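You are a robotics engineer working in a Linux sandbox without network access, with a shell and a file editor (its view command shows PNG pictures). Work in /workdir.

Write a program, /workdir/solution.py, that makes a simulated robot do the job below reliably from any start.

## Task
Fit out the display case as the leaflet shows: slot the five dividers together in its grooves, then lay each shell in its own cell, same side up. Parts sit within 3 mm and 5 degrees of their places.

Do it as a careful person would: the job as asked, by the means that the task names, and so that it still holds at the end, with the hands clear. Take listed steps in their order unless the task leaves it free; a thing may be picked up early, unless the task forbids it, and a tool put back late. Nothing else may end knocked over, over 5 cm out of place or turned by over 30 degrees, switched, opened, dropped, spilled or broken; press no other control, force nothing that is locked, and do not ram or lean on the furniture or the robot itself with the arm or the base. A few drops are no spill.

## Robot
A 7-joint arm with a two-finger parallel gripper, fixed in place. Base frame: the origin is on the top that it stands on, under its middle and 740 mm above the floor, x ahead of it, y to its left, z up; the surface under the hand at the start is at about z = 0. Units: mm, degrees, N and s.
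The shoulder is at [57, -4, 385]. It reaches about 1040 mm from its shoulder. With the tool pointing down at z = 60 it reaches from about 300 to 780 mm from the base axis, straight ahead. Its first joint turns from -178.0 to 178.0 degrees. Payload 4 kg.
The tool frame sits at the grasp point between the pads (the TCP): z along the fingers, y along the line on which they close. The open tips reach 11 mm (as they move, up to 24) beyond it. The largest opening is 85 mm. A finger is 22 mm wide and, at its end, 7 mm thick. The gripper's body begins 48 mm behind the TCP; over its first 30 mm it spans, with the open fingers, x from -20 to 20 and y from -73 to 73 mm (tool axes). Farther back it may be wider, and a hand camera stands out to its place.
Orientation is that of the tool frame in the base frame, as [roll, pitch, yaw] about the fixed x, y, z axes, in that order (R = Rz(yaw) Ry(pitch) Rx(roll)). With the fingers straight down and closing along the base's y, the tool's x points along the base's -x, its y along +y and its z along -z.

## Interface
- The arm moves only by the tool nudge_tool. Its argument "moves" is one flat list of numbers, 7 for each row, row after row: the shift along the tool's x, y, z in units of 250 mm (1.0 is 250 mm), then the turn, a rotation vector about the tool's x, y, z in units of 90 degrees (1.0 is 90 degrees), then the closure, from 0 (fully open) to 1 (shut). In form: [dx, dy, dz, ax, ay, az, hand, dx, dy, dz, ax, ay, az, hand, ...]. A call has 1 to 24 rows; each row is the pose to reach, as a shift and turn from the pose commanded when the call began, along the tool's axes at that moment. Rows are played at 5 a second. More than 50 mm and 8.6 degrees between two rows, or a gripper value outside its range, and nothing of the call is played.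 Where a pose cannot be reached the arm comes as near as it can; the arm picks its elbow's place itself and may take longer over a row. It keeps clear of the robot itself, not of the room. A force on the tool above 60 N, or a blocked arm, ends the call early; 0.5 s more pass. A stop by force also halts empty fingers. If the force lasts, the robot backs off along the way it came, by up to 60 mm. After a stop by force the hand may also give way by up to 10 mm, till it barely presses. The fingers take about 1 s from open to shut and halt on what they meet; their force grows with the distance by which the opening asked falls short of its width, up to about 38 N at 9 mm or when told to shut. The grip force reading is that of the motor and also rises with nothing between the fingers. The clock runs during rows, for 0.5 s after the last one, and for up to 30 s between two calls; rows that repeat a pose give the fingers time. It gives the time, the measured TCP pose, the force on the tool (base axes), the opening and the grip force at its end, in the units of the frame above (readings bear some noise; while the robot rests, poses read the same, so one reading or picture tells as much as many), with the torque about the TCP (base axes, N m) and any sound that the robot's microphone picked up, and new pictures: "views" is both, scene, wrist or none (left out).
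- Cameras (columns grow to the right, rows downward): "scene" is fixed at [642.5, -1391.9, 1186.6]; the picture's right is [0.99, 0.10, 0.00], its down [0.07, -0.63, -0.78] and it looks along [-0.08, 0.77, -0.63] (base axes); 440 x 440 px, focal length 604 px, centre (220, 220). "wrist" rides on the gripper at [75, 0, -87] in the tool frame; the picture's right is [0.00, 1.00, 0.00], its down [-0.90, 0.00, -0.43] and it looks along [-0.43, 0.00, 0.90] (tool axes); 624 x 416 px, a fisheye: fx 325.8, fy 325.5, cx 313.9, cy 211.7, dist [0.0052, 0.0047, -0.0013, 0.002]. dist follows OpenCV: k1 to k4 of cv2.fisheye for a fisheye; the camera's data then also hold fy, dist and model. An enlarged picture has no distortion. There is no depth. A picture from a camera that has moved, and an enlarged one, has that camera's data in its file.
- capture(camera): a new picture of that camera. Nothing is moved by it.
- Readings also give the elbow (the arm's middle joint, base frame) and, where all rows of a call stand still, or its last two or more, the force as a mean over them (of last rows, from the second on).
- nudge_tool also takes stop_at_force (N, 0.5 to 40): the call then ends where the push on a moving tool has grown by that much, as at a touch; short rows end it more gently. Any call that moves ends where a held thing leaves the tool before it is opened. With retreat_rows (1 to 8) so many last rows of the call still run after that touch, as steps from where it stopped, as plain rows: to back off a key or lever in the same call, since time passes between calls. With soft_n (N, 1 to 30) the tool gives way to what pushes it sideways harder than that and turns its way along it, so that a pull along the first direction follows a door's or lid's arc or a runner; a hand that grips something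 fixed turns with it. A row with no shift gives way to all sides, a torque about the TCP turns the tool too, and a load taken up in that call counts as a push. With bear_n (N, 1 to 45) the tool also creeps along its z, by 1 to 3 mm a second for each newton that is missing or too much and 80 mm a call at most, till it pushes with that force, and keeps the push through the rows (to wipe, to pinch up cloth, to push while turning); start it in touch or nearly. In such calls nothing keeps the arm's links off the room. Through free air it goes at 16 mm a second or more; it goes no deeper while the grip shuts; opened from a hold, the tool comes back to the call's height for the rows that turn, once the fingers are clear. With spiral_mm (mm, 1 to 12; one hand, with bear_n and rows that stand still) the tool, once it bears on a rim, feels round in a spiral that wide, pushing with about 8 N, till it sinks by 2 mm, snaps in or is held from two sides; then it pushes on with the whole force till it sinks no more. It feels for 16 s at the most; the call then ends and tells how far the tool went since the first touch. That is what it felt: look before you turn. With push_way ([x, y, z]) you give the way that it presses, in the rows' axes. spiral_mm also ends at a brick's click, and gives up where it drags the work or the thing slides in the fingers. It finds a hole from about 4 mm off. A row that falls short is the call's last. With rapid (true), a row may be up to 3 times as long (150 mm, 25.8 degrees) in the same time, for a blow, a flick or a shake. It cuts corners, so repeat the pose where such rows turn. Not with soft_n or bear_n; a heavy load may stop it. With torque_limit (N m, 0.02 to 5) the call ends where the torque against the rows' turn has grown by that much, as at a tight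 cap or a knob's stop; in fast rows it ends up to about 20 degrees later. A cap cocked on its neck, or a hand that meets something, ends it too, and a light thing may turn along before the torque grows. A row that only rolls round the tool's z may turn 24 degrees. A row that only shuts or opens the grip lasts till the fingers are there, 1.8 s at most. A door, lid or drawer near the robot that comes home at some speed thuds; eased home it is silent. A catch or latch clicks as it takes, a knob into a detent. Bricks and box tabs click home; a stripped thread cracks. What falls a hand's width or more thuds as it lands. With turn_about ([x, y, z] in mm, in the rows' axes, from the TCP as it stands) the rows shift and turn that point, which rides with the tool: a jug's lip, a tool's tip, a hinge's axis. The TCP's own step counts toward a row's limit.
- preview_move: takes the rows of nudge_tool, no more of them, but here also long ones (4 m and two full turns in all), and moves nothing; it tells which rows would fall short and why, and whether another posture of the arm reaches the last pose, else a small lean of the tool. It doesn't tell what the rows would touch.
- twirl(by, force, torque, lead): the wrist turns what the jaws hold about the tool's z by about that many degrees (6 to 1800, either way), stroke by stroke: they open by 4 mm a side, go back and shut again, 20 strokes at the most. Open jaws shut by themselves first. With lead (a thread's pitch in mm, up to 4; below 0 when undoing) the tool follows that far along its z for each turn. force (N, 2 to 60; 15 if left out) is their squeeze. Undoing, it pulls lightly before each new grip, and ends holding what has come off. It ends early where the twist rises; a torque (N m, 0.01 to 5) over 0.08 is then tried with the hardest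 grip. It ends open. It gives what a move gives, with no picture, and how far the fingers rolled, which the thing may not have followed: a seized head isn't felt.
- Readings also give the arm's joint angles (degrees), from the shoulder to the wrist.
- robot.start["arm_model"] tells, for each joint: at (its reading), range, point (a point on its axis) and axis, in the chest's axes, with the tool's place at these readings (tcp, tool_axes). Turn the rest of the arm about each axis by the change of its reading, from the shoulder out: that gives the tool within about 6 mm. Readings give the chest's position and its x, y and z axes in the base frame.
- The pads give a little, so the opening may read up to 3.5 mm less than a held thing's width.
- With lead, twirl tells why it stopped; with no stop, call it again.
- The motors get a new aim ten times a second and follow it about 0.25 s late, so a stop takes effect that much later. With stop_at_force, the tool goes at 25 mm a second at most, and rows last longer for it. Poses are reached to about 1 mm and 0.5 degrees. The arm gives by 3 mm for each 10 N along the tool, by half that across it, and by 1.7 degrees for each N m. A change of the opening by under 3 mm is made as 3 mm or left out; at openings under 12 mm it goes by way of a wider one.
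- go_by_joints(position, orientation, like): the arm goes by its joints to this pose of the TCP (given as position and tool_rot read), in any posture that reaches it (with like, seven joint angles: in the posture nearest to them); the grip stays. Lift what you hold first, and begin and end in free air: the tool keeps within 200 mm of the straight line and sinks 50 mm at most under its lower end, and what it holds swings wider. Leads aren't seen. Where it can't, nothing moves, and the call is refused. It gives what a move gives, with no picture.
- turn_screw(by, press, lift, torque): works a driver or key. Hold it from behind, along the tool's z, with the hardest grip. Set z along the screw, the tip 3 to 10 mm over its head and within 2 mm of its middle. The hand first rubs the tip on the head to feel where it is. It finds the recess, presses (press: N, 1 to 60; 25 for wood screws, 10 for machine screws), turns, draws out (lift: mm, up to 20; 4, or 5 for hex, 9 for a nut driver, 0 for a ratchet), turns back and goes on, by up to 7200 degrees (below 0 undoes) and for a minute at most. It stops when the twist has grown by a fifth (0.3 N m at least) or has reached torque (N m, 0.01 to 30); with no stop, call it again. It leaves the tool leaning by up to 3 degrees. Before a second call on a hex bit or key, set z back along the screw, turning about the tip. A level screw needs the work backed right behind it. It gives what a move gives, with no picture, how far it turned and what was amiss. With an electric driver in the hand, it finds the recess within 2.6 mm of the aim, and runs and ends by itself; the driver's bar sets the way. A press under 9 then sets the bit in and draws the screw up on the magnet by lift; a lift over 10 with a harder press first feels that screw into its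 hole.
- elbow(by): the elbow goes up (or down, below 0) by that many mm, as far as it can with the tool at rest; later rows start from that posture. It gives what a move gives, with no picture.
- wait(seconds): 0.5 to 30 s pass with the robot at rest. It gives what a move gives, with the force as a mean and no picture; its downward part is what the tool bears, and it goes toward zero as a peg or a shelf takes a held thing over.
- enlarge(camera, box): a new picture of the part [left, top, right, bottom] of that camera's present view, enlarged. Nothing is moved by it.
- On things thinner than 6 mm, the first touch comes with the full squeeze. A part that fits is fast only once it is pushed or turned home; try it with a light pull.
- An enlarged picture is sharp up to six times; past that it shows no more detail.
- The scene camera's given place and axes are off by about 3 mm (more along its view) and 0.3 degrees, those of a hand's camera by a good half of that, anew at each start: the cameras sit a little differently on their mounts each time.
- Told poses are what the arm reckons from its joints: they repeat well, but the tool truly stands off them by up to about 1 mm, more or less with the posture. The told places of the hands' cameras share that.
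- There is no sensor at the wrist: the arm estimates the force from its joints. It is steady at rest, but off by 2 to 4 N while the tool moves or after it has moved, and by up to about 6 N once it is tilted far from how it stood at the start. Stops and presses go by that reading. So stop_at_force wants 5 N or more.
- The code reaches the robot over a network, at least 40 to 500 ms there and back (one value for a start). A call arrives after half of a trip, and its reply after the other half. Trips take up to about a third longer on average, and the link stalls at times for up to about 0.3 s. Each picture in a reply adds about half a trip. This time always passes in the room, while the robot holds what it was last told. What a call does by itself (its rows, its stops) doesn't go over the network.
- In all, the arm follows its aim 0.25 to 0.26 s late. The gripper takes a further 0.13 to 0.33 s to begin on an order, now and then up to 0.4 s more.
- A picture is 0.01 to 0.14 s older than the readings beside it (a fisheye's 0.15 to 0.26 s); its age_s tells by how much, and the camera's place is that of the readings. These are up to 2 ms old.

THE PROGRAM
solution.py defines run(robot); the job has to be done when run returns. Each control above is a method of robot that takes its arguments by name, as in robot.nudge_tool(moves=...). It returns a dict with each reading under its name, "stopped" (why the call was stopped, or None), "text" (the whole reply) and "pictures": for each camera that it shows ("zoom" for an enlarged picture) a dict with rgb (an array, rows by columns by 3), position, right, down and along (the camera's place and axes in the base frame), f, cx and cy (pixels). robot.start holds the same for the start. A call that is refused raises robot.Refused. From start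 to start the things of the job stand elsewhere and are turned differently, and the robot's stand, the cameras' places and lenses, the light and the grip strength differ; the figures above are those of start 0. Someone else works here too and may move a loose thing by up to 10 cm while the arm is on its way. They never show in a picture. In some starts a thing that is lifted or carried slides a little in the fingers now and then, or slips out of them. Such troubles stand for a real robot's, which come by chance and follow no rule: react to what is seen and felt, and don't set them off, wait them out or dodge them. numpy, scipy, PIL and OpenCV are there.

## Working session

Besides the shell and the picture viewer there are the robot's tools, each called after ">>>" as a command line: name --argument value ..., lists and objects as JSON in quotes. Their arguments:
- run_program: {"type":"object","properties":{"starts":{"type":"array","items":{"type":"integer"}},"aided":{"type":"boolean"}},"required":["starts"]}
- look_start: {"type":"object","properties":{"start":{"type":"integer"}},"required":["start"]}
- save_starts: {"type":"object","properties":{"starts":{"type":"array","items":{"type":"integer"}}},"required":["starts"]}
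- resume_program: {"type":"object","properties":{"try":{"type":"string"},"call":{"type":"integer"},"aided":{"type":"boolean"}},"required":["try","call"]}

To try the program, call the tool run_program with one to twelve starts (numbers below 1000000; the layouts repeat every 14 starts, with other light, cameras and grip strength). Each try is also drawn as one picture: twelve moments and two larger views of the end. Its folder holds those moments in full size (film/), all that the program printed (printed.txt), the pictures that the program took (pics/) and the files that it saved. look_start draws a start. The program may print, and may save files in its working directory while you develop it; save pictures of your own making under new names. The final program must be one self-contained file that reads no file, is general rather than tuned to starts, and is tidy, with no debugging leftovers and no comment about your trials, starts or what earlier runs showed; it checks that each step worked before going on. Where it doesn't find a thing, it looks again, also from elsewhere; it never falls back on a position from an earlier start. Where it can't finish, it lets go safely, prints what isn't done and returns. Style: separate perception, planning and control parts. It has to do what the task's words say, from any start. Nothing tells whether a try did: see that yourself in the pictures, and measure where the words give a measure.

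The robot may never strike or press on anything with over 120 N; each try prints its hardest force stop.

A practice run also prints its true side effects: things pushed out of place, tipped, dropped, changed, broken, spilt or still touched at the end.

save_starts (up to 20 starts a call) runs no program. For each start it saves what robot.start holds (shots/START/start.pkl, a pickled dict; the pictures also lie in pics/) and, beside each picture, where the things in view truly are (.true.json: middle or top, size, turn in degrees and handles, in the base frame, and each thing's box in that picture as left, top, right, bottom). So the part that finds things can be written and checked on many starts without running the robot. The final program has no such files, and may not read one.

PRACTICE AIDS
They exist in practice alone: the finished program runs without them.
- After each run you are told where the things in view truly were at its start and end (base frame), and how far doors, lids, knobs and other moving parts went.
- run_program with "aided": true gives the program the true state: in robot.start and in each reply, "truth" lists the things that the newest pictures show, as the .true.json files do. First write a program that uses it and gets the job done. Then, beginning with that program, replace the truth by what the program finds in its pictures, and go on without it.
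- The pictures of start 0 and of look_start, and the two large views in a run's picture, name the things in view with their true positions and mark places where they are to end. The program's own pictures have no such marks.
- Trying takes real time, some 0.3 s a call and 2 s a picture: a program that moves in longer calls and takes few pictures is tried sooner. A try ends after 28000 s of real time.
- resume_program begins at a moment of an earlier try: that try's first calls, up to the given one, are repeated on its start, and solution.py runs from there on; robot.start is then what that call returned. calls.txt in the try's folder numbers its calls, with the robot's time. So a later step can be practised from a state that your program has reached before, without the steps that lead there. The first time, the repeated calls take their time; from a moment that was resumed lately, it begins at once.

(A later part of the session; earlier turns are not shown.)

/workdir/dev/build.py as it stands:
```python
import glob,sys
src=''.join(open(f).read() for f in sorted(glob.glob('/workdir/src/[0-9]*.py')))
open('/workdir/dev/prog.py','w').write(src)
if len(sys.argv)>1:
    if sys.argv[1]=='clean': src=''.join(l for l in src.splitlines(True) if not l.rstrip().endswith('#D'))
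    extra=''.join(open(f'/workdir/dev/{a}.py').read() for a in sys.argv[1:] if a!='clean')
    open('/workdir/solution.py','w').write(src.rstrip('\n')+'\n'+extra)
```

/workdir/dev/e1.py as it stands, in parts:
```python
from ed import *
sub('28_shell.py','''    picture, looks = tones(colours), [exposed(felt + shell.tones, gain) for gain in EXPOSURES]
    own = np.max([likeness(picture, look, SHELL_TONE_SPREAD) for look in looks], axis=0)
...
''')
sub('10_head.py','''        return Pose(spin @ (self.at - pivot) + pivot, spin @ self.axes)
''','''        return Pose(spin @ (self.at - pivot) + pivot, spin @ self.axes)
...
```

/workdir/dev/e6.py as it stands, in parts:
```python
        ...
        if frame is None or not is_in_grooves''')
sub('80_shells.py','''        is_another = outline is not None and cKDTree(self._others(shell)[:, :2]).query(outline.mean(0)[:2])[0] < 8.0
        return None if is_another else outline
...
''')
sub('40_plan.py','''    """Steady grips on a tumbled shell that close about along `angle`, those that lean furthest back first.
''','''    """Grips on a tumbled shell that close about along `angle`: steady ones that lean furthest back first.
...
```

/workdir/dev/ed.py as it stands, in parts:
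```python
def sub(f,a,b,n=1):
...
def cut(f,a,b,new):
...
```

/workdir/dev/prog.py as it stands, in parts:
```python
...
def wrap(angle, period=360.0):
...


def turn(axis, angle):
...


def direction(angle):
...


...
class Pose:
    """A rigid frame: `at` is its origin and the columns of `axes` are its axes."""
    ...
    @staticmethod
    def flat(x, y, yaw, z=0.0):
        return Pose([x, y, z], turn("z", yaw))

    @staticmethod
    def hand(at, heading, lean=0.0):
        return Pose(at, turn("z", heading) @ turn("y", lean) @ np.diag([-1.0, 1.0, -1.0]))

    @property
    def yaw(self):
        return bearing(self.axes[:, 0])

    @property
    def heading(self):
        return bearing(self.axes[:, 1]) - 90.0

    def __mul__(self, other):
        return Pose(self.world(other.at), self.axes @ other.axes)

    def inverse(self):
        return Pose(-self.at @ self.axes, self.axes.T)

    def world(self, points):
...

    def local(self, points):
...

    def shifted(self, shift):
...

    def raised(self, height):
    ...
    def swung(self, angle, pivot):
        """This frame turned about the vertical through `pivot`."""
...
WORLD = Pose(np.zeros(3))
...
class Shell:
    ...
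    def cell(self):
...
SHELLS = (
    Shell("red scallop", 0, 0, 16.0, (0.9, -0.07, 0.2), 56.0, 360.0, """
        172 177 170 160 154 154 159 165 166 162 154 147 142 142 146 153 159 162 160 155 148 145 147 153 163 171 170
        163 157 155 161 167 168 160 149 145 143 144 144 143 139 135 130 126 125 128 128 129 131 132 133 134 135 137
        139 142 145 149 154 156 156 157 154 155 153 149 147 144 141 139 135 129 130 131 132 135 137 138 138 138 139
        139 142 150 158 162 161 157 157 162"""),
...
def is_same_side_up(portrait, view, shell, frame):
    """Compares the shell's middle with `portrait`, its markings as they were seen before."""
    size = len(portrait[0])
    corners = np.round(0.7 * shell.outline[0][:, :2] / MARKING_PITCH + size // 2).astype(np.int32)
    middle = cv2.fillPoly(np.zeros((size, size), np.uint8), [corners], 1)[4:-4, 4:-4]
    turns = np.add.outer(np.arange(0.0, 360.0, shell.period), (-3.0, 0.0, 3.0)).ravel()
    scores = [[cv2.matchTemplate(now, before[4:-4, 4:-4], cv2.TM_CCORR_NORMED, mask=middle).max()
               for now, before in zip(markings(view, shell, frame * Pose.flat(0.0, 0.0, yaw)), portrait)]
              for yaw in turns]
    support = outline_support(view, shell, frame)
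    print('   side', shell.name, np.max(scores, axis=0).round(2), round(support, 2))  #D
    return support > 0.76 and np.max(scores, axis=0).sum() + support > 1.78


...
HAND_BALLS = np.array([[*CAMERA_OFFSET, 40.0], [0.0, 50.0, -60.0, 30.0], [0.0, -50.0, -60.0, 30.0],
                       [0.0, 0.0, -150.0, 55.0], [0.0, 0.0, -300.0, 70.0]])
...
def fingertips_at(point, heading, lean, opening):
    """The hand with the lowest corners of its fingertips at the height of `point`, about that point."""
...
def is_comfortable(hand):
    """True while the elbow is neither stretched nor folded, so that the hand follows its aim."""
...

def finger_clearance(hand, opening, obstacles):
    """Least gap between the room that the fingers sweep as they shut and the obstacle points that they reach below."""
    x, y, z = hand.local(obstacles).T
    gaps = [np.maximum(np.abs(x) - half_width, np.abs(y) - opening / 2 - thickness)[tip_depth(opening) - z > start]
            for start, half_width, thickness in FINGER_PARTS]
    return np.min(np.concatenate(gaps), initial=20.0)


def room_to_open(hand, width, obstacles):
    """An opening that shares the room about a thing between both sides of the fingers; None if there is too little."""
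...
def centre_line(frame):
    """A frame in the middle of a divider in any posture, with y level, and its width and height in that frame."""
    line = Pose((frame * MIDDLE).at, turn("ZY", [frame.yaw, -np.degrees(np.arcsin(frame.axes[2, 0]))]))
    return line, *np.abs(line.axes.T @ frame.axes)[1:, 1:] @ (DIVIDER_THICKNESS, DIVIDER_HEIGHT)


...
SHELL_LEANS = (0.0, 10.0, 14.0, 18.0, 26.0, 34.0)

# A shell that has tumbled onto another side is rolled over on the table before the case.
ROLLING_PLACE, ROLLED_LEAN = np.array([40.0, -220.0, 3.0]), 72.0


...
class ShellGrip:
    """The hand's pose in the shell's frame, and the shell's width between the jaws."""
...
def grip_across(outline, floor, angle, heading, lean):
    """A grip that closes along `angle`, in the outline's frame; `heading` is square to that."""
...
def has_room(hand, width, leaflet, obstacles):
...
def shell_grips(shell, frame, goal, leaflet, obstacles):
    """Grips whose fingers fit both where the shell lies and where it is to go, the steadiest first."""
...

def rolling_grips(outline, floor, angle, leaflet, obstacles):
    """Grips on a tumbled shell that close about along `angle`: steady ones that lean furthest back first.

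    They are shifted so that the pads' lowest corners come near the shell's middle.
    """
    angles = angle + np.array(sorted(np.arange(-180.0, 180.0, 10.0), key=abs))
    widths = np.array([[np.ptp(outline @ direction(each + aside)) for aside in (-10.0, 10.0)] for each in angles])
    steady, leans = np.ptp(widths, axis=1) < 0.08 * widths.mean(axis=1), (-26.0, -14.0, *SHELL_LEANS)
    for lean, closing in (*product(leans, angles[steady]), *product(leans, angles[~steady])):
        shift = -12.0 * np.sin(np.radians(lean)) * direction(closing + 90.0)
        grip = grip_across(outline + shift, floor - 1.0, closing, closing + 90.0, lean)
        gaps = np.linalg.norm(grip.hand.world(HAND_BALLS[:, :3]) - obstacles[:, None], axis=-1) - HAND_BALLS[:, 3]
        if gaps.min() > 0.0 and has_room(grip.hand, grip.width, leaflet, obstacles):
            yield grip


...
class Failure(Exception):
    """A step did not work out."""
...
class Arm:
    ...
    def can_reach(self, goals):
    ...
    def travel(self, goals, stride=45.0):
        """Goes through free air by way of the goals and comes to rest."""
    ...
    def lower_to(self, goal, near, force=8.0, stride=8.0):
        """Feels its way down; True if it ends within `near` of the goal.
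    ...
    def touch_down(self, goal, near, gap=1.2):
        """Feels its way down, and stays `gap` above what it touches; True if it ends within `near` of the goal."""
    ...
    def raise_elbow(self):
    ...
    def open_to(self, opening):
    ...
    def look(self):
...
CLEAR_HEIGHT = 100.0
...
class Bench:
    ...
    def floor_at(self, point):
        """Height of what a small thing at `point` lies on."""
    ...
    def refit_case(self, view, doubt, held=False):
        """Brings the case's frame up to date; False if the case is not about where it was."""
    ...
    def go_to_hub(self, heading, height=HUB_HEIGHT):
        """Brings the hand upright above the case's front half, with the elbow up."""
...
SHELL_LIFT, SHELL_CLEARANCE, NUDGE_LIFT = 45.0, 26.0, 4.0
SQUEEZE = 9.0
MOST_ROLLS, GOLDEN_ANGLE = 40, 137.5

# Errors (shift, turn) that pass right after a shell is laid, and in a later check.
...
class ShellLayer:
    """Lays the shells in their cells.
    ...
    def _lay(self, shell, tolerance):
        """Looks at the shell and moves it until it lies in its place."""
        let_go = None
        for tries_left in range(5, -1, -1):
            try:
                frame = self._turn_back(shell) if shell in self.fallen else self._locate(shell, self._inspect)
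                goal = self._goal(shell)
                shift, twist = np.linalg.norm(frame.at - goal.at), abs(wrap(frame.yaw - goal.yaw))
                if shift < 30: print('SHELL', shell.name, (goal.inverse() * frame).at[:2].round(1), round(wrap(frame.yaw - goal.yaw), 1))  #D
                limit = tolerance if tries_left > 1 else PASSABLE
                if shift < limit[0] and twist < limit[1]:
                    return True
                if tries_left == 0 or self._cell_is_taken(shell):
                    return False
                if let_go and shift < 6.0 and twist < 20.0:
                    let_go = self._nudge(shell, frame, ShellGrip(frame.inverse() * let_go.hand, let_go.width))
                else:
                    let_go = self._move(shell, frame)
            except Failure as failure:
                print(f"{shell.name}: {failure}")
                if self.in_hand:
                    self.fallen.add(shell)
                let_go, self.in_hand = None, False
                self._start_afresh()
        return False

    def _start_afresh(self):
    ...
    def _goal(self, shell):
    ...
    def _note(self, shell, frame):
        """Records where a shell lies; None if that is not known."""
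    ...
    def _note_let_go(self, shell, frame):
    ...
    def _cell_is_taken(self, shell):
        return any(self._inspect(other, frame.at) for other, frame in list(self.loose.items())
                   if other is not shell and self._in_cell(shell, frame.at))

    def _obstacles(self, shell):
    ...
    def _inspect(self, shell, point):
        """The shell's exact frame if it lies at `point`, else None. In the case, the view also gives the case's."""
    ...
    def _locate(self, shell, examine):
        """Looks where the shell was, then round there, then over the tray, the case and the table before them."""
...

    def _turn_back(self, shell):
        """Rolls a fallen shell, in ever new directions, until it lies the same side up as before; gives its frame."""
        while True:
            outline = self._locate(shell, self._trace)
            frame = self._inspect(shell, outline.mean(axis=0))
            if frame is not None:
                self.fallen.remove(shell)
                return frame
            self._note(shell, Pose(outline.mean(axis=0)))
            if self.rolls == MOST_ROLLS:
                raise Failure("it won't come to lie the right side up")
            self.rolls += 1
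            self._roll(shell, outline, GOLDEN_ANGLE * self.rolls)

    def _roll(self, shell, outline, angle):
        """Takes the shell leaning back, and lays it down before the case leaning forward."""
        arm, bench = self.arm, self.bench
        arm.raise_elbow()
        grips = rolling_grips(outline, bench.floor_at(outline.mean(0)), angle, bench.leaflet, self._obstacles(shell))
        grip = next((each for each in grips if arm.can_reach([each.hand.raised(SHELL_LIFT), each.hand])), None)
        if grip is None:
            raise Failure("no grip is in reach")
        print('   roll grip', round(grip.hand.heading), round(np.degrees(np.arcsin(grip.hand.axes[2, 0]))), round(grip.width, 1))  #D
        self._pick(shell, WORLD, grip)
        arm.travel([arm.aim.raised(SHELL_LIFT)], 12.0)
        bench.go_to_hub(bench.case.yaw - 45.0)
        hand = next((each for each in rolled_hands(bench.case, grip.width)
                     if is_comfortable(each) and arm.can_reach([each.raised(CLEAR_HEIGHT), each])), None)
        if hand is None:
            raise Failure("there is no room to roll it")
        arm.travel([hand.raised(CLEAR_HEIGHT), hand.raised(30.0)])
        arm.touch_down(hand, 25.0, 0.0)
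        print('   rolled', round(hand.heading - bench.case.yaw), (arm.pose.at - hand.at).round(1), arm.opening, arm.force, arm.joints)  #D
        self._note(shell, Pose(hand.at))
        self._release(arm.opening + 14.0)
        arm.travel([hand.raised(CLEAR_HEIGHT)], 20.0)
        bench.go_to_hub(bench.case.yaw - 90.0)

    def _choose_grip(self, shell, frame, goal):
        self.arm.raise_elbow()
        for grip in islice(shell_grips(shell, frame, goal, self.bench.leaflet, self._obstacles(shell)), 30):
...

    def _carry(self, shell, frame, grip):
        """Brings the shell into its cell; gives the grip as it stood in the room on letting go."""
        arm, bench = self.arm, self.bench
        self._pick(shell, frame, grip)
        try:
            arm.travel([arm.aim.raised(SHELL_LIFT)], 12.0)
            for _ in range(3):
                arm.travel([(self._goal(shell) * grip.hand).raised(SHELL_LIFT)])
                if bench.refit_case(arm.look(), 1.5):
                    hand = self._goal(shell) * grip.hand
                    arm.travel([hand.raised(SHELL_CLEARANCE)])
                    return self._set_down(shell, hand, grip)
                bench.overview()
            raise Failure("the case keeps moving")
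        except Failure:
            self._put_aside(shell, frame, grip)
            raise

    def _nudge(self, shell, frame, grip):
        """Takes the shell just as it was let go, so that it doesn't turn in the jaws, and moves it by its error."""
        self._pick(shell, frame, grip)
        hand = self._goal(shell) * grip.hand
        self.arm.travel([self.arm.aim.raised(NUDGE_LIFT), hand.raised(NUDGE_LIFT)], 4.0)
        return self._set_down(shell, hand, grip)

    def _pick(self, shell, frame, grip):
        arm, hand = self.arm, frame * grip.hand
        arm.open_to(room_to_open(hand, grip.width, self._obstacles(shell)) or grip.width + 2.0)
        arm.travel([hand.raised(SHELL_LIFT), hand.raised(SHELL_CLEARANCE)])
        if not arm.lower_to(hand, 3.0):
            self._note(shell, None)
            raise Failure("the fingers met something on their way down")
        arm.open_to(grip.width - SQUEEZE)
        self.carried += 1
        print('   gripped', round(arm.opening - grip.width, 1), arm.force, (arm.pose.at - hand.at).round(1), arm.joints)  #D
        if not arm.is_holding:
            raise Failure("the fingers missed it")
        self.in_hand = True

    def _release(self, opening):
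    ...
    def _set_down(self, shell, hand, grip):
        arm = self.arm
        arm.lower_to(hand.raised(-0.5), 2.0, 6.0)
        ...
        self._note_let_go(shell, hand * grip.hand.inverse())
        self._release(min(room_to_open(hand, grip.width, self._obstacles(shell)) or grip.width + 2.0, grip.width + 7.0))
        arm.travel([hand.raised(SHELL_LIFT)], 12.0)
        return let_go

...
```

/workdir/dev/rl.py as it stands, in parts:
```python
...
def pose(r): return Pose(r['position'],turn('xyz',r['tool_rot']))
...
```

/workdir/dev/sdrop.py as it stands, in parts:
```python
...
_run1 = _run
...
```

```bash
cd /workdir/dev; grep -l RELAY ../runs/*/out.txt | tr '\n' ' '; cat > e8.py <<'E'
from ed import *
sub('10_head.py','''    def __mul__(self, other):''','''    @property
    def lean(self):
        return float(np.degrees(np.arcsin(self.axes[2, 0])))

    def __mul__(self, other):''')
sub('28_shell.py','return support > 0.76 and','return support > 0.81 and')
sub('40_plan.py','turn("ZY", [frame.yaw, -np.degrees(np.arcsin(frame.axes[2, 0]))])','turn("ZY", [frame.yaw, -frame.lean])')
sub('40_plan.py','''# A shell that has tumbled onto another side is rolled over on the table before the case.
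ROLLING_PLACE, ROLLED_LEAN = np.array([40.0, -220.0, 3.0]), 72.0
''','''# On the open table before the case a shell is taken anew, or rolled over if it has tumbled onto another side.
OPEN_PLACE, OPEN_RADIUS = np.array([40.0, -220.0, 1.5]), 70.0
ROLLING_LEANS, ROLLED_LEAN = (-26.0, -35.0, -10.0), 72.0
GOLDEN_ANGLE = 137.5
''')
cut('40_plan.py','def rolling_grips(',None,'''def is_wedged(hand, width, obstacles):
    """True if the fingers, once opened from this width, would bear on opposite walls of a cell."""
    shifts = product(np.linspace(-2.0, 2.0, 9), repeat=2)
    return all(finger_clearance(hand.shifted([*shift, 0.0]), width + 2.0, obstacles) < 0.3 for shift in shifts)


def plan_nudge(frame, goal, let_go, obstacles):
    """The grip and the new frame for a shell that lies a little off its goal.

    It is taken as it was let go, so that it doesn't turn in the jaws, as far as the fingers have room to turn.
    """
    hand = let_go.hand

    def free_turn(angle):
        steps = np.linspace(angle, 0.0, 12, endpoint=False)
        return next((step for step in steps if not is_wedged(hand.swung(step, hand.at), let_go.width, obstacles)), 0.0)

    error = wrap(goal.yaw - frame.yaw)
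    end = free_turn(error)
    start = free_turn(end - error)
    grip = ShellGrip(frame.inverse() * hand.swung(start, hand.at), let_go.width)
    return grip, Pose(goal.at, turn("z", frame.yaw + end - start))


def firm_stances(outline):
    """Pairs of closing angle and lean: upright ones across a narrow side of the outline first."""
    stances = product(np.arange(0.0, 360.0, 10.0), (*SHELL_LEANS, -14.0, -26.0))
    return sorted(stances, key=lambda each: np.ptp(outline @ direction(each[0])) + 0.2 * abs(each[1]))


def rolling_stances(outline, count):
    """The same for the roll with this number, each time from a new direction; those that hold steadily first."""
    def is_unsteady(angle):
        widths = [np.ptp(outline @ direction(angle + aside)) for aside in (-10.0, 10.0)]
        return np.ptp(widths) > 0.08 * np.mean(widths)

    angles = GOLDEN_ANGLE * count + np.array(sorted(np.arange(-180.0, 180.0, 10.0), key=abs))
    leans = ROLLING_LEANS[count % len(ROLLING_LEANS)], 0.0
    return [(angle, lean) for lean in leans for angle in sorted(angles, key=is_unsteady)]


def outline_grips(outline, floor, stances, leaflet, obstacles):
    """Grips in the room on a shell with this outline. Later ones keep higher, then aside, to clear a rim or a wall.

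    They are shifted so that the pads' lowest corners come near the shell's middle.
    """
    for (rise, aside), (angle, lean) in product(((-1.0, 0.0), (2.5, 0.0), (2.5, 6.0), (2.5, -6.0)), stances):
        shift = (aside - 12.0 * np.sin(np.radians(lean))) * direction(angle + 90.0)
        grip = grip_across(outline + shift, floor + rise, angle, angle + 90.0, lean)
        if has_room(grip.hand, grip.width, leaflet, obstacles) and clear_of_points(grip.hand, obstacles):
            yield grip


def is_in_the_open(point, case):
    return np.linalg.norm((case.local(point) - OPEN_PLACE)[:2]) < OPEN_RADIUS


def hands_in_the_open(case, lean, width):
    """Hand poses with the fingertips just above the table before the case."""
    hands = [fingertips_at(case.world(OPEN_PLACE), case.yaw + heading, lean, width)
             for heading in (0.0, -30.0, -60.0, -90.0, -120.0, -150.0, 180.0)]
    return [hand for hand in hands if is_comfortable(hand)]
''')
sub('40_plan.py','''def finger_clearance(''','''def clear_of_points(hand, points):
    return np.all(np.linalg.norm(hand.world(HAND_BALLS[:, :3]) - points[:, None], axis=-1) > HAND_BALLS[:, 3])


def finger_clearance(''')
f='80_shells.py'
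sub(f,'MOST_ROLLS, GOLDEN_ANGLE = 40, 137.5\n','MOST_ROLLS = 100\nCASE_PULL = 4.0  # the least that the hand feels when the case hangs on the fingers\n')
sub(f,'''                print(f"{shell.name}: {failure}")
                if self.in_hand:
                    self.fallen.add(shell)
                let_go, self.in_hand = None, False
                self._start_afresh()
        return False
''','''                let_go = None
                self._recover(shell, failure)
        return False

    def _recover(self, shell, failure):
        print(f"{shell.name}: {failure}")
        if self.in_hand:
            self.fallen.add(shell)
        self.in_hand = False
        self._start_afresh()
''')
sub(f,'let_go = self._nudge(shell, frame, ShellGrip(frame.inverse() * let_go.hand, let_go.width))','let_go = self._nudge(shell, frame, let_go)')
sub(f,'''        return any(self._inspect(other, frame.at) for other, frame in list(self.loose.items())
''','''        return any(other in self.fallen or self._inspect(other, frame.at) for other, frame in list(self.loose.items())
''')
cut(f,'    def _turn_back(','    def _carry(','''    def _turn_back(self, shell):
        """Rolls a fallen shell over on the open table until it lies the same side up as before; gives its frame."""
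        while True:
            outline = self._locate(shell, self._trace)
            middle = outline.mean(axis=0)
            frame = self._inspect(shell, middle)
            if frame is not None:
                self.fallen.remove(shell)
                return frame
            self._note(shell, Pose(middle))
            if self.rolls == MOST_ROLLS:
                raise Failure("it won't come to lie the right side up")
            self.rolls += 1
            if is_in_the_open(middle, self.bench.case):
                grip, lean = self._outline_grip(shell, outline, rolling_stances(outline, self.rolls)), ROLLED_LEAN
            else:
                grip = self._outline_grip(shell, outline, firm_stances(outline))
                lean = grip.hand.lean
            try:
                self._bring_into_the_open(shell, grip, lean)
            except Failure as failure:
                self._recover(shell, failure)

    def _outline_grip(self, shell, outline, stances):
        self.arm.raise_elbow()
        floor = self.bench.floor_at(outline.mean(axis=0))
        for grip in islice(outline_grips(outline, floor, stances, self.bench.leaflet, self._obstacles(shell)), 60):
            if self.arm.can_reach([grip.hand.raised(SHELL_LIFT), grip.hand]):
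                print('   outline grip', round(grip.hand.heading), round(grip.hand.lean), round(grip.width, 1))  #D
                return grip
        raise Failure("no grip is in reach")

    def _bring_into_the_open(self, shell, grip, lean):
        """Lays the shell on the table before the case; it is rolled by as much as `lean` differs from the grip's."""
        arm, bench = self.arm, self.bench
        self._pick(shell, WORLD, grip)
        arm.travel([arm.aim.raised(SHELL_LIFT)], 12.0)
        bench.go_to_hub(bench.case.yaw - 45.0)
        hands = hands_in_the_open(bench.case, lean, grip.width)
        hand = next((each for each in hands if arm.can_reach([each.raised(CLEAR_HEIGHT), each])), None)
        if hand is None:
            raise Failure("the table before the case is out of reach")
        self._note_let_go(shell, hand * grip.hand.inverse() * Pose.flat(*grip.hand.at[:2], self.yaws.get(shell, 0.0)))
        arm.travel([hand.raised(CLEAR_HEIGHT), hand.raised(30.0)])
        arm.touch_down(hand, 25.0, 0.0)
        print('   rolled', round(hand.heading - bench.case.yaw), (arm.pose.at - hand.at).round(1), arm.opening, arm.force, arm.joints)  #D
        self._release(arm.opening + 14.0)
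        arm.travel([hand.raised(CLEAR_HEIGHT)], 20.0)
        bench.go_to_hub(bench.case.yaw - 90.0)

    def _move(self, shell, frame):
        """Brings the shell into its cell, or else to a place from where that can be done."""
        self.arm.raise_elbow()
        goal, outline = self._goal(shell), frame.world(shell.outline[0])
        for grip in islice(shell_grips(shell, frame, goal, self.bench.leaflet, self._obstacles(shell)), 30):
            pick, place = frame * grip.hand, goal * grip.hand
            above = pick.raised(SHELL_LIFT)
            if self.arm.can_reach([above, pick, above, place.raised(SHELL_LIFT), place]):
                print('   grip', shell.name, round(grip.hand.heading), round(grip.hand.lean), round(grip.width, 1))  #D
                return self._carry(shell, frame, grip)
        print('   RELAY')  #D
        grip = self._outline_grip(shell, outline, firm_stances(outline))
        self._bring_into_the_open(shell, grip, grip.hand.lean)
        return None

''')
cut(f,'    def _nudge(','    def _pick(','''    def _nudge(self, shell, frame, let_go):
        """Lifts the shell just off the floor of its cell and moves it by its error."""
        grip, goal = plan_nudge(frame, self._goal(shell), let_go, self._obstacles(shell))
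        print('   nudge', round(wrap((frame * grip.hand).heading - let_go.hand.heading), 1), round(wrap(goal.yaw - frame.yaw), 1))  #D
        self._pick(shell, frame, grip)
        hand = goal * grip.hand
        self.arm.travel([self.arm.aim.raised(NUDGE_LIFT), hand.raised(NUDGE_LIFT)], 4.0)
        return self._set_down(shell, hand, grip)

    def _opening(self, shell, hand, width):
        return room_to_open(hand, width, self._obstacles(shell)) or width + 2.0

''')
sub(f,'arm.open_to(room_to_open(hand, grip.width, self._obstacles(shell)) or grip.width + 2.0)','arm.open_to(self._opening(shell, hand, grip.width))')
sub(f,'''        self._release(min(room_to_open(hand, grip.width, self._obstacles(shell)) or grip.width + 2.0, grip.width + 7.0))
        arm.travel([hand.raised(SHELL_LIFT)], 12.0)
''','''        self._release(min(self._opening(shell, hand, grip.width), grip.width + 7.0))
        arm.travel([hand.raised(SHELL_LIFT)], 12.0)
        if arm.force[2] < -CASE_PULL and not self.bench.refit_case(arm.look(), 1.5):
            if arm.lower_to(hand, 6.0, 12.0):
                arm.open_to(grip.width - SQUEEZE)
            raise Failure("the fingers have jammed in its cell")
''')
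E
python3 e8.py; python3 build.py; python3 -m pyflakes prog.py 2>&1 | head; sed -n '/def _carry(/,$p' ../src/80_shells.py
```

```text
../runs/035_start521/out.txt ../runs/035_start523/out.txt ../runs/045_start584/out.txt ../runs/045_start587/out.txt ../runs/046_start585/out.txt ../runs/046_start588/out.txt ../runs/046_start589/out.txt ../runs/046_start590/out.txt 
python3.13: No module named pyflakes
    def _carry(self, shell, frame, grip):
        """Brings the shell into its cell; gives the grip as it stood in the room on letting go."""
        arm, bench = self.arm, self.bench
        self._pick(shell, frame, grip)
        try:
            arm.travel([arm.aim.raised(SHELL_LIFT)], 12.0)
            for _ in range(3):
                arm.travel([(self._goal(shell) * grip.hand).raised(SHELL_LIFT)])
                if bench.refit_case(arm.look(), 1.5):
                    hand = self._goal(shell) * grip.hand
                    arm.travel([hand.raised(SHELL_CLEARANCE)])
                    return self._set_down(shell, hand, grip)
                bench.overview()
            raise Failure("the case keeps moving")
        except Failure:
            self._put_aside(shell, frame, grip)
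            raise

    def _nudge(self, shell, frame, let_go):
        """Lifts the shell just off the floor of its cell and moves it by its error."""
        grip, goal = plan_nudge(frame, self._goal(shell), let_go, self._obstacles(shell))
        print('   nudge', round(wrap((frame * grip.hand).heading - let_go.hand.heading), 1), round(wrap(goal.yaw - frame.yaw), 1))  #D
        self._pick(shell, frame, grip)
        hand = goal * grip.hand
        self.arm.travel([self.arm.aim.raised(NUDGE_LIFT), hand.raised(NUDGE_LIFT)], 4.0)
        return self._set_down(shell, hand, grip)

    def _opening(self, shell, hand, width):
        return room_to_open(hand, width, self._obstacles(shell)) or width + 2.0

    def _pick(self, shell, frame, grip):
        arm, hand = self.arm, frame * grip.hand
        arm.open_to(self._opening(shell, hand, grip.width))
        arm.travel([hand.raised(SHELL_LIFT), hand.raised(SHELL_CLEARANCE)])
        if not arm.lower_to(hand, 3.0):
            self._note(shell, None)
            raise Failure("the fingers met something on their way down")
        arm.open_to(grip.width - SQUEEZE)
        self.carried += 1
        print('   gripped', round(arm.opening - grip.width, 1), arm.force, (arm.pose.at - hand.at).round(1), arm.joints)  #D
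        if not arm.is_holding:
            raise Failure("the fingers missed it")
        self.in_hand = True

    def _release(self, opening):
        self.arm.open_to(opening)
        self.in_hand = False

    def _set_down(self, shell, hand, grip):
        arm = self.arm
        arm.lower_to(hand.raised(-0.5), 2.0, 6.0)
        print('   placed', round(arm.opening - grip.width, 1), arm.force, (arm.pose.at - hand.at).round(1), arm.joints)  #D
        if not arm.is_holding:
            raise Failure("it has slipped out of the fingers")
        if arm.pose.at[2] > hand.at[2] + 10.0:
            raise Failure("it met something on its way down")
        let_go = ShellGrip(Pose([*arm.pose.at[:2], hand.at[2]], hand.axes), grip.width)
        self._note_let_go(shell, hand * grip.hand.inverse())
        self._release(min(self._opening(shell, hand, grip.width), grip.width + 7.0))
        arm.travel([hand.raised(SHELL_LIFT)], 12.0)
        if arm.force[2] < -CASE_PULL and not self.bench.refit_case(arm.look(), 1.5):
            if arm.lower_to(hand, 6.0, 12.0):
                arm.open_to(grip.width - SQUEEZE)
            raise Failure("the fingers have jammed in its cell")
        return let_go

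    def _put_aside(self, shell, frame, grip):
        """Lays a held shell down at `frame`; one that has fallen is to be sought below the hand."""
        arm, hand = self.arm, frame * grip.hand
        if arm.is_holding:
            arm.rise_to(hand.at[2] + SHELL_LIFT)
            arm.travel([hand.raised(SHELL_LIFT), hand.raised(SHELL_CLEARANCE)])
            self._set_down(shell, hand, grip)
        else:
            self._note_let_go(shell, arm.pose * grip.hand.inverse())
```

```bash
cd /workdir/dev; cat > jam.py <<'E'

_twist = {SHELLS[0]: 9.0, SHELLS[1]: 12.0}; _jam = [False]; _jams = {SHELLS[8]}
_pick2 = ShellLayer._pick
def _pick3(self, shell, frame, grip):
    _jam[0] = shell in _jams; _jams.discard(shell)
    _pick2(self, shell, frame * Pose.flat(0, 0, _twist.pop(shell, 0.0)), grip)
    if _armed[0] is not None: _armed[0][1] *= 0.3
ShellLayer._pick = _pick3
_rel0 = ShellLayer._release
def _rel1(self, opening):
    _rel0(self, opening + 6.0 * _jam[0])
    if _jam[0]: print('JAM', opening + 6, self.arm.opening)
    _jam[0] = False
ShellLayer._release = _rel1
def _run(robot):
    global _rng, MOST_ROLLS
    MOST_ROLLS = 60
    _rng = np.random.default_rng(zlib.crc32(robot.start['pictures']['scene']['rgb'].tobytes()))
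    _todo.add(SHELLS[_rng.choice([4, 5, 6, 7, 10, 11])])
    _run1(robot)
E
python3 build.py harness sdrop jam; rm ../runs/046_start*/log.pkl; cat > jrep.sh <<'E'
#!/bin/bash
for d in /workdir/runs/$(printf %03d $1)_start${2:-*}; do echo -n "== $(basename $d): "
grep -E "DROP|TRUE|JAM|nudge|RELAY|Error|\] [a-z]+ [a-z ]+: |\] done" $d/out.txt | sed -E 's/^\[([0-9]+) [0-9]+s\] +/\1 /' | awk '{k=$0; sub(/^[0-9]+ /,"",k); if(k ~ /^TRUE/){printf "T%s ", $3} else if(k==p || (k in seen && k !~ /nudge/)) {printf "%s ", substr($NF,1,3)} else {printf "| %s | ", substr($0,1,75); seen[k]=1} if(k !~ /^TRUE/) p=k}' | cut -c1-${W:-1200}; done
E
chmod +x jrep.sh
```

```text
(no output)
```

>>> run_program --starts '[591,592,593,594,595,596]' --aided true

```text
start 591: the program ran to its end; ended at 1007 s after 754 calls; force stops 0; side effects: none; picture: runs/047_start591/film.png
truly, at the start (base frame, mm): display case middle [465.0, -59.0, 20.0], turned -45.0 degrees; long divider middle [211.0, 160.0, 19.0], turned -47.0 degrees; long divider middle [270.0, 215.0, 19.0], turned -47.0 degrees; short divider middle [182.0, 133.0, 19.0], turned -47.0 degrees; short divider middle [241.0, 187.0, 19.0], turned -47.0 degrees; short divider middle [299.0, 242.0, 19.0], turned -47.0 degrees; scallop shell middle [697.0, -236.0, 16.0], turned 29.0 degrees; cockle shell middle [655.0, -369.0, 19.0], turned 44.0 degrees; mussel shell middle [696.0, -147.0, 16.0], turned 53.0 degrees; clam shell middle [654.0, -280.0, 16.0], turned 68.0 degrees; whelk shell middle [786.0, -238.0, 18.0], turned 27.0 degrees; snail shell middle [564.0, -279.0, 19.0], turned 20.0 degrees; turret shell middle [699.0, -325.0, 16.0], turned 55.0 degrees; periwinkle shell middle [741.0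, -193.0, 18.0], turned 40.0 degrees; urchin shell middle [608.0, -235.0, 18.0], turned 31.0 degrees; tiger cowrie shell middle [743.0, -282.0, 18.0], turned 66.0 degrees
truly, at the end (base frame, mm): display case middle [465.0, -59.0, 20.0], turned -45.0 degrees; long divider middle [455.0, -69.0, 19.0], turned -45.0 degrees; long divider middle [498.0, -27.0, 19.0], turned -45.0 degrees; short divider middle [520.0, -91.0, 19.0], turned 45.0 degrees; short divider middle [477.0, -48.0, 19.0], turned 45.0 degrees; short divider middle [434.0, -4.0, 19.0], turned 45.0 degrees; scallop shell middle [454.0, 60.0, 16.0], turned 14.0 degrees; cockle shell middle [498.0, 17.0, 19.0], turned 15.0 degrees; mussel shell middle [541.0, -27.0, 16.0], turned 16.0 degrees; clam shell middle [584.0, -70.0, 16.0], turned 14.0 degrees; whelk shell middle [412.0, 16.0, 18.0], turned 13.0 degrees; snail shell middle [456.0, -28.0, 19.0], turned 14.0 degrees; turret shell middle [498.0, -70.0, 16.0], turned 14.0 degrees; periwinkle shell middle [541.0, -113.0, 18.0], turned 15.0 degrees; urchin shell middle [368.0, -26.0, 18.0], turned 18.0 degrees; tiger cowrie shell middle [411.0, -70.0, 18.0], turned 15.0 degrees
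[753 1003s] SHELL teal turban [-0.5  0.5] 0.1
[754 1007s] done

start 592: the program ran to its end; ended at 1137 s after 809 calls; force stops 0; side effects: none; picture: runs/047_start592/film.png
truly, at the start (base frame, mm): display case middle [465.0, -82.0, 20.0], turned -48.0 degrees; long divider middle [219.0, 114.0, 19.0], turned -45.0 degrees; long divider middle [275.0, 170.0, 19.0], turned -45.0 degrees; short divider middle [190.0, 86.0, 19.0], turned -45.0 degrees; short divider middle [247.0, 142.0, 19.0], turned -45.0 degrees; short divider middle [303.0, 199.0, 19.0], turned -45.0 degrees; scallop shell middle [697.0, -236.0, 16.0], turned 29.0 degrees; cockle shell middle [655.0, -369.0, 19.0], turned 44.0 degrees; mussel shell middle [696.0, -147.0, 16.0], turned 53.0 degrees; clam shell middle [654.0, -280.0, 16.0], turned 68.0 degrees; whelk shell middle [786.0, -238.0, 18.0], turned 27.0 degrees; snail shell middle [564.0, -279.0, 19.0], turned 20.0 degrees; turret shell middle [699.0, -325.0, 16.0], turned 55.0 degrees; periwinkle shell middle [741.0, -193.0, 18.0], turned 40.0 degrees; urchin shell middle [608.0, -235.0, 18.0], turned 31.0 degrees; tiger cowrie shell middle [743.0, -282.0, 18.0], turned 66.0 degrees
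truly, at the end (base frame, mm): display case middle [465.0, -82.0, 20.0], turned -48.0 degrees; long divider middle [454.0, -91.0, 19.0], turned -48.0 degrees; long divider middle [499.0, -52.0, 19.0], turned -48.0 degrees; short divider middle [518.0, -117.0, 19.0], turned 42.0 degrees; short divider middle [477.0, -71.0, 19.0], turned 42.0 degrees; short divider middle [436.0, -26.0, 19.0], turned 42.0 degrees; scallop shell middle [460.0, 37.0, 16.0], turned 11.0 degrees; cockle shell middle [502.0, -9.0, 19.0], turned 12.0 degrees; mussel shell middle [543.0, -53.0, 16.0], turned 10.0 degrees; clam shell middle [584.0, -98.0, 16.0], turned 11.0 degrees; whelk shell middle [414.0, -5.0, 18.0], turned 12.0 degrees; snail shell middle [457.0, -50.0, 19.0], turned 11.0 degrees; turret shell middle [497.0, -94.0, 16.0], turned 12.0 degrees; periwinkle shell middle [538.0, -140.0, 18.0], turned 12.0 degrees; urchin shell middle [370.0, -45.0, 18.0], turned 13.0 degrees; tiger cowrie shell middle [410.0, -91.0, 18.0], turned 11.0 degrees
[808 1133s] SHELL teal turban [0.4 0.7] 0.3
[809 1137s] done

start 593: the program ran to its end; ended at 3529 s after 2762 calls; force stops 0; side effects: none; picture: runs/047_start593/film.png
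truly, at the start (base frame, mm): display case middle [455.0, -71.0, 20.0], turned -48.0 degrees; long divider middle [218.0, 140.0, 19.0], turned -48.0 degrees; long divider middle [278.0, 193.0, 19.0], turned -48.0 degrees; short divider middle [189.0, 113.0, 19.0], turned -48.0 degrees; short divider middle [248.0, 166.0, 19.0], turned -48.0 degrees; short divider middle [308.0, 220.0, 19.0], turned -48.0 degrees; scallop shell middle [697.0, -236.0, 16.0], turned 29.0 degrees; cockle shell middle [655.0, -369.0, 19.0], turned 44.0 degrees; mussel shell middle [696.0, -147.0, 16.0], turned 53.0 degrees; clam shell middle [654.0, -280.0, 16.0], turned 68.0 degrees; whelk shell middle [786.0, -238.0, 18.0], turned 27.0 degrees; snail shell middle [564.0, -279.0, 19.0], turned 20.0 degrees; turret shell middle [699.0, -325.0, 16.0], turned 55.0 degrees; periwinkle shell middle [741.0, -193.0, 18.0], turned 40.0 degrees; urchin shell middle [608.0, -235.0, 18.0], turned 31.0 degrees; tiger cowrie shell middle [743.0, -282.0, 18.0], turned 66.0 degrees
truly, at the end (base frame, mm): display case middle [455.0, -71.0, 20.0], turned -48.0 degrees; long divider middle [444.0, -81.0, 19.0], turned -48.0 degrees; long divider middle [489.0, -40.0, 19.0], turned -48.0 degrees; short divider middle [507.0, -106.0, 19.0], turned 42.0 degrees; short divider middle [467.0, -61.0, 19.0], turned 42.0 degrees; short divider middle [426.0, -15.0, 19.0], turned 42.0 degrees; scallop shell middle [450.0, 48.0, 16.0], turned 10.0 degrees; cockle shell middle [491.0, 2.0, 19.0], turned 12.0 degrees; mussel shell middle [532.0, -43.0, 16.0], turned 12.0 degrees; clam shell middle [573.0, -89.0, 16.0], turned 11.0 degrees; whelk shell middle [404.0, 7.0, 18.0], turned 11.0 degrees; snail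 shell middle [339.0, -248.0, 11.0], turned -118.0 degrees; turret shell middle [486.0, -83.0, 16.0], turned 12.0 degrees; periwinkle shell middle [527.0, -128.0, 18.0], turned 12.0 degrees; urchin shell middle [360.0, -34.0, 18.0], turned 12.0 degrees; tiger cowrie shell middle [400.0, -79.0, 18.0], turned 10.0 degrees
[2761 3526s] SHELL teal turban [0.4 0.4] 0.5
[2762 3529s] not done: violet snail

start 594: the program ran to its end; ended at 1795 s after 1135 calls; force stops 0; side effects: none; picture: runs/047_start594/film.png
truly, at the start (base frame, mm): display case middle [376.0, 269.0, 20.0], turned 7.0 degrees; long divider middle [30.0, 261.0, 19.0], turned 2.0 degrees; long divider middle [27.0, 341.0, 19.0], turned 2.0 degrees; short divider middle [32.0, 221.0, 19.0], turned 2.0 degrees; short divider middle [28.0, 301.0, 19.0], turned 2.0 degrees; short divider middle [25.0, 381.0, 19.0], turned 2.0 degrees; scallop shell middle [660.0, 325.0, 16.0], turned 74.0 degrees; cockle shell middle [724.0, 202.0, 19.0], turned 89.0 degrees; mussel shell middle [596.0, 388.0, 16.0], turned 98.0 degrees; clam shell middle [660.0, 264.0, 16.0], turned 113.0 degrees; whelk shell middle [724.0, 387.0, 18.0], turned 72.0 degrees; snail shell middle [596.0, 202.0, 19.0], turned 65.0 degrees; turret shell middle [724.0, 264.0, 16.0], turned 100.0 degrees; periwinkle shell middle [660.0, 388.0, 18.0], turned 85.0 degrees; urchin shell middle [596.0, 264.0, 18.0], turned 76.0 degrees; tiger cowrie shell middle [724.0, 326.0, 18.0], turned 111.0 degrees
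truly, at the end (base frame, mm): display case middle [376.0, 269.0, 20.0], turned 7.0 degrees; long divider middle [379.0, 255.0, 19.0], turned 7.0 degrees; long divider middle [370.0, 314.0, 19.0], turned 8.0 degrees; short divider middle [435.0, 293.0, 19.0], turned 98.0 degrees; short divider middle [374.0, 285.0, 19.0], turned 98.0 degrees; short divider middle [314.0, 276.0, 19.0], turned 98.0 degrees; scallop shell middle [275.0, 332.0, 16.0], turned 66.0 degrees; cockle shell middle [337.0, 340.0, 19.0], turned 67.0 degrees; mussel shell middle [398.0, 349.0, 16.0], turned 67.0 degrees; clam shell middle [458.0, 356.0, 16.0], turned 66.0 degrees; whelk shell middle [284.0, 272.0, 18.0], turned 68.0 degrees; snail shell middle [346.0, 280.0, 19.0], turned 66.0 degrees; turret shell middle [406.0, 288.0, 16.0], turned 68.0 degrees; periwinkle shell middle [638.0, 343.0, 18.0], turned -48.0 degrees; urchin shell middle [293.0, 212.0, 18.0], turned 69.0 degrees; tiger cowrie shell middle [352.0, 220.0, 18.0], turned 66.0 degrees
[1134 1790s] SHELL teal turban [0.5 1. ] 0.6
[1135 1795s] not done: black periwinkle

start 595: the program ran to its end; ended at 2450 s after 1610 calls; force stops 0; side effects: none; picture: runs/047_start595/film.png
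truly, at the start (base frame, mm): display case middle [386.0, 284.0, 20.0], turned 0.0 degrees; long divider middle [80.0, 263.0, 19.0], turned 3.0 degrees; long divider middle [76.0, 343.0, 19.0], turned 3.0 degrees; short divider middle [81.0, 223.0, 19.0], turned 3.0 degrees; short divider middle [78.0, 303.0, 19.0], turned 3.0 degrees; short divider middle [74.0, 383.0, 19.0], turned 3.0 degrees; scallop shell middle [660.0, 326.0, 16.0], turned 74.0 degrees; cockle shell middle [724.0, 202.0, 19.0], turned 89.0 degrees; mussel shell middle [596.0, 388.0, 16.0], turned 98.0 degrees; clam shell middle [660.0, 264.0, 16.0], turned 113.0 degrees; whelk shell middle [724.0, 388.0, 18.0], turned 72.0 degrees; snail shell middle [596.0, 202.0, 19.0], turned 65.0 degrees; turret shell middle [724.0, 264.0, 16.0], turned 100.0 degrees; periwinkle shell middle [660.0, 388.0, 18.0], turned 85.0 degrees; urchin shell middle [596.0, 264.0, 18.0], turned 76.0 degrees; tiger cowrie shell middle [724.0, 326.0, 18.0], turned 111.0 degrees
truly, at the end (base frame, mm): display case middle [386.0, 284.0, 20.0], turned 0.0 degrees; long divider middle [386.0, 269.0, 19.0], turned 0.0 degrees; long divider middle [386.0, 330.0, 19.0], turned 0.0 degrees; short divider middle [447.0, 299.0, 19.0], turned 90.0 degrees; short divider middle [386.0, 299.0, 19.0], turned 90.0 degrees; short divider middle [325.0, 300.0, 19.0], turned 90.0 degrees; scallop shell middle [294.0, 359.0, 16.0], turned 59.0 degrees; cockle shell middle [356.0, 360.0, 19.0], turned 60.0 degrees; mussel shell middle [417.0, 360.0, 16.0], turned 60.0 degrees; clam shell middle [478.0, 360.0, 16.0], turned 59.0 degrees; whelk shell middle [294.0, 299.0, 18.0], turned 60.0 degrees; snail shell middle [356.0,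 299.0, 19.0], turned 59.0 degrees; turret shell middle [418.0, 300.0, 14.0], turned 62.0 degrees; periwinkle shell middle [477.0, 299.0, 18.0], turned 61.0 degrees; urchin shell middle [295.0, 239.0, 18.0], turned 60.0 degrees; tiger cowrie shell middle [356.0, 237.0, 18.0], turned 59.0 degrees
[1609 2446s] SHELL teal turban [0.8 0.9] 0.4
[1610 2450s] done

start 596: the program ran to its end; ended at 1356 s after 881 calls; force stops 0; side effects: none; picture: runs/047_start596/film.png
truly, at the start (base frame, mm): display case middle [480.0, -86.0, 20.0], turned -45.0 degrees; long divider middle [219.0, 115.0, 19.0], turned -28.0 degrees; long divider middle [257.0, 186.0, 19.0], turned -28.0 degrees; short divider middle [200.0, 80.0, 19.0], turned -28.0 degrees; short divider middle [238.0, 151.0, 19.0], turned -28.0 degrees; short divider middle [276.0, 221.0, 19.0], turned -28.0 degrees; scallop shell middle [697.0, -236.0, 16.0], turned 29.0 degrees; cockle shell middle [655.0, -369.0, 19.0], turned 44.0 degrees; mussel shell middle [696.0, -147.0, 16.0], turned 53.0 degrees; clam shell middle [654.0, -280.0, 16.0], turned 68.0 degrees; whelk shell middle [786.0, -238.0, 18.0], turned 27.0 degrees; snail shell middle [564.0, -279.0, 19.0], turned 20.0 degrees; turret shell middle [699.0, -325.0, 16.0], turned 55.0 degrees; periwinkle shell middle [741.0, -193.0, 18.0], turned 40.0 degrees; urchin shell middle [608.0, -235.0, 18.0], turned 31.0 degrees; tiger cowrie shell middle [743.0, -282.0, 18.0], turned 66.0 degrees
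truly, at the end (base frame, mm): display case middle [480.0, -87.0, 20.0], turned -45.0 degrees; long divider middle [469.0, -97.0, 19.0], turned -45.0 degrees; long divider middle [512.0, -54.0, 19.0], turned -45.0 degrees; short divider middle [534.0, -118.0, 19.0], turned 45.0 degrees; short divider middle [491.0, -75.0, 19.0], turned 45.0 degrees; short divider middle [447.0, -32.0, 19.0], turned 45.0 degrees; scallop shell middle [468.0, 32.0, 16.0], turned 13.0 degrees; cockle shell middle [511.0, -11.0, 19.0], turned 15.0 degrees; mussel shell middle [555.0, -54.0, 16.0], turned 15.0 degrees; clam shell middle [598.0, -97.0, 16.0], turned 15.0 degrees; whelk shell middle [426.0, -12.0, 18.0], turned 14.0 degrees; snail shell middle [470.0, -55.0, 19.0], turned 15.0 degrees; turret shell middle [512.0, -98.0, 16.0], turned 16.0 degrees; periwinkle shell middle [556.0, -139.0, 18.0], turned 15.0 degrees; urchin shell middle [383.0, -55.0, 18.0], turned 15.0 degrees; tiger cowrie shell middle [425.0, -98.0, 18.0], turned 15.0 degrees
[880 1352s] SHELL teal turban [ 0.3 -0.4] 0.8
[881 1356s] done
```

```bash
cd /workdir/dev; ./jrep.sh 47
```

```text
== 047_start591: | 311 nudge -6.7 8.9 | | 346 nudge -8.4 12.7 | | 379 nudge 0.0 -0.5 | | 475 nudge 0.0 -0.4 | | 524 JAM 38.88470604216518 37.4 | | 550 nudge 0.0 1.4 | | 575 DROP pink conch row 0 of 7 [ 530.8 -219.4   79.8] | | 575 pink conch: the arm stopped on its way | T-1 | 754 done | 
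== 047_start592: | 117 left short divider: the arm stopped on its way | | 395 nudge -5.5 8.2 | | 430 nudge -8.3 12.5 | | 484 nudge 0.0 3.0 | | 509 DROP orange whelk row 0 of 11 [ 672.  -165.8   81.7] | | 509 orange whelk: the arm stopped on its way | T0 | 553 nudge 0.0 1.9 | | 607 nudge 0.0 -0.3 | | 656 JAM 38.88470604216518 38.4 | | 661 nudge 0.0 -2.4 | | 694 nudge 0.0 1.5 | | 727 nudge 0.0 -0.4 | | 809 done | 
== 047_start593: | 312 nudge -6.4 8.5 | | 347 nudge -8.1 12.1 | | 422 nudge 0.0 0.8 | | 444 violet snail: the fingers missed it | | 476 DROP violet snail row 0 of 8 [ 527.9 -185.4   80.1] | | 476 violet snail: the arm stopped on its way | T57 T67 T96 T137 T67 T67 T32 T32 T120 T32 T108 T67 T32 T108 T96 T0 T96 T108 T108 T67 T67 T0 T108 T96 T96 T108 T108 T0 T32 T108 T67 T108 T108 T32 T67 T67 T108 T108 T108 T96 T108 T108 T96 T108 T32 T108 T151 T120 T108 T67 T0 T67 T108 T0 T32 T108 T108 T96 T32 T108 T0 | 2391 violet snail: it won't come to lie the right side up | T0 up T0 up T0 up | 2514 JAM 38.88470604216518 38.4 | | 2540 nudge 0.0 3.6 | | 2594 nudge 0.0 -0.2 | T0 up T0 up T0 up T0 up T0 up T0 up | 2762 not done: violet snail | 
== 047_start594: | 228 right short divider: the arm can't get down to it | | 352 nudge -5.6 8.4 | | 376 white cockle: the fingers met something on their way down | | 408 nudge 0.0 -0.3 | | 483 nudge 0.0 2.7 | | 550 DROP black periwinkle row 0 of 6 [540.1 328.9  82. ] | | 550 black periwinkle: the arm stopped on its way | | 621 black periwinkle: it is nowhere to be seen | see see see T131 | 884 black periwinkle: no grip is in reach | | 908 JAM 38.88470604216518 38.4 | | 934 nudge 0.0 2.4 | T131 rea T131 rea T131 rea T131 rea T131 rea T131 rea | 1135 not done: black periwinkle | 
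== 047_start595: | 226 right short divider: the arm stopped on its way | | 357 nudge -6.9 8.3 | | 392 nudge -8.2 12.3 | | 468 nudge 0.0 2.4 | | 514 DROP cream turret row 0 of 8 [589.3 276.3  82.1] | | 514 cream turret: the arm stopped on its way | T145 T145 T99 | 605 cream turret: the fingers missed it | T84 it T99 T99 T134 T99 T99 it T84 it T128 it T128 way T128 it T145 it T145 it T145 T117 it T88 it T88 T145 T99 it T128 T128 T128 T145 it T145 T117 T128 it T128 T0 it | 1425 JAM 38.88470604216518 38.1 | | 1432 nudge 0.0 -4.1 | | 1446 nudge 0.0 1.2 | | 1460 nudge 0.0 0.3 | | 1495 nudge 0.0 -0.2 | | 1507 nudge -1.0 1.2 | | 1610 done | 
== 047_start596: | 30 back long divider: the arm stopped on its way | | 318 nudge -7.5 10.1 | | 353 nudge -8.4 12.6 | | 441 DROP violet snail row 0 of 7 [ 516.2 -166.9   80.3] | | 441 violet snail: the arm stopped on its way | T96 T96 T108 T67 T108 T0 | 667 nudge 0.0 0.1 | | 700 nudge 0.0 -1.1 | | 728 JAM 38.88470604216518 38.4 | | 754 nudge 0.0 1.1 | | 766 nudge 0.0 2.5 | | 820 nudge 0.0 -1.1 | | 881 done | 
```

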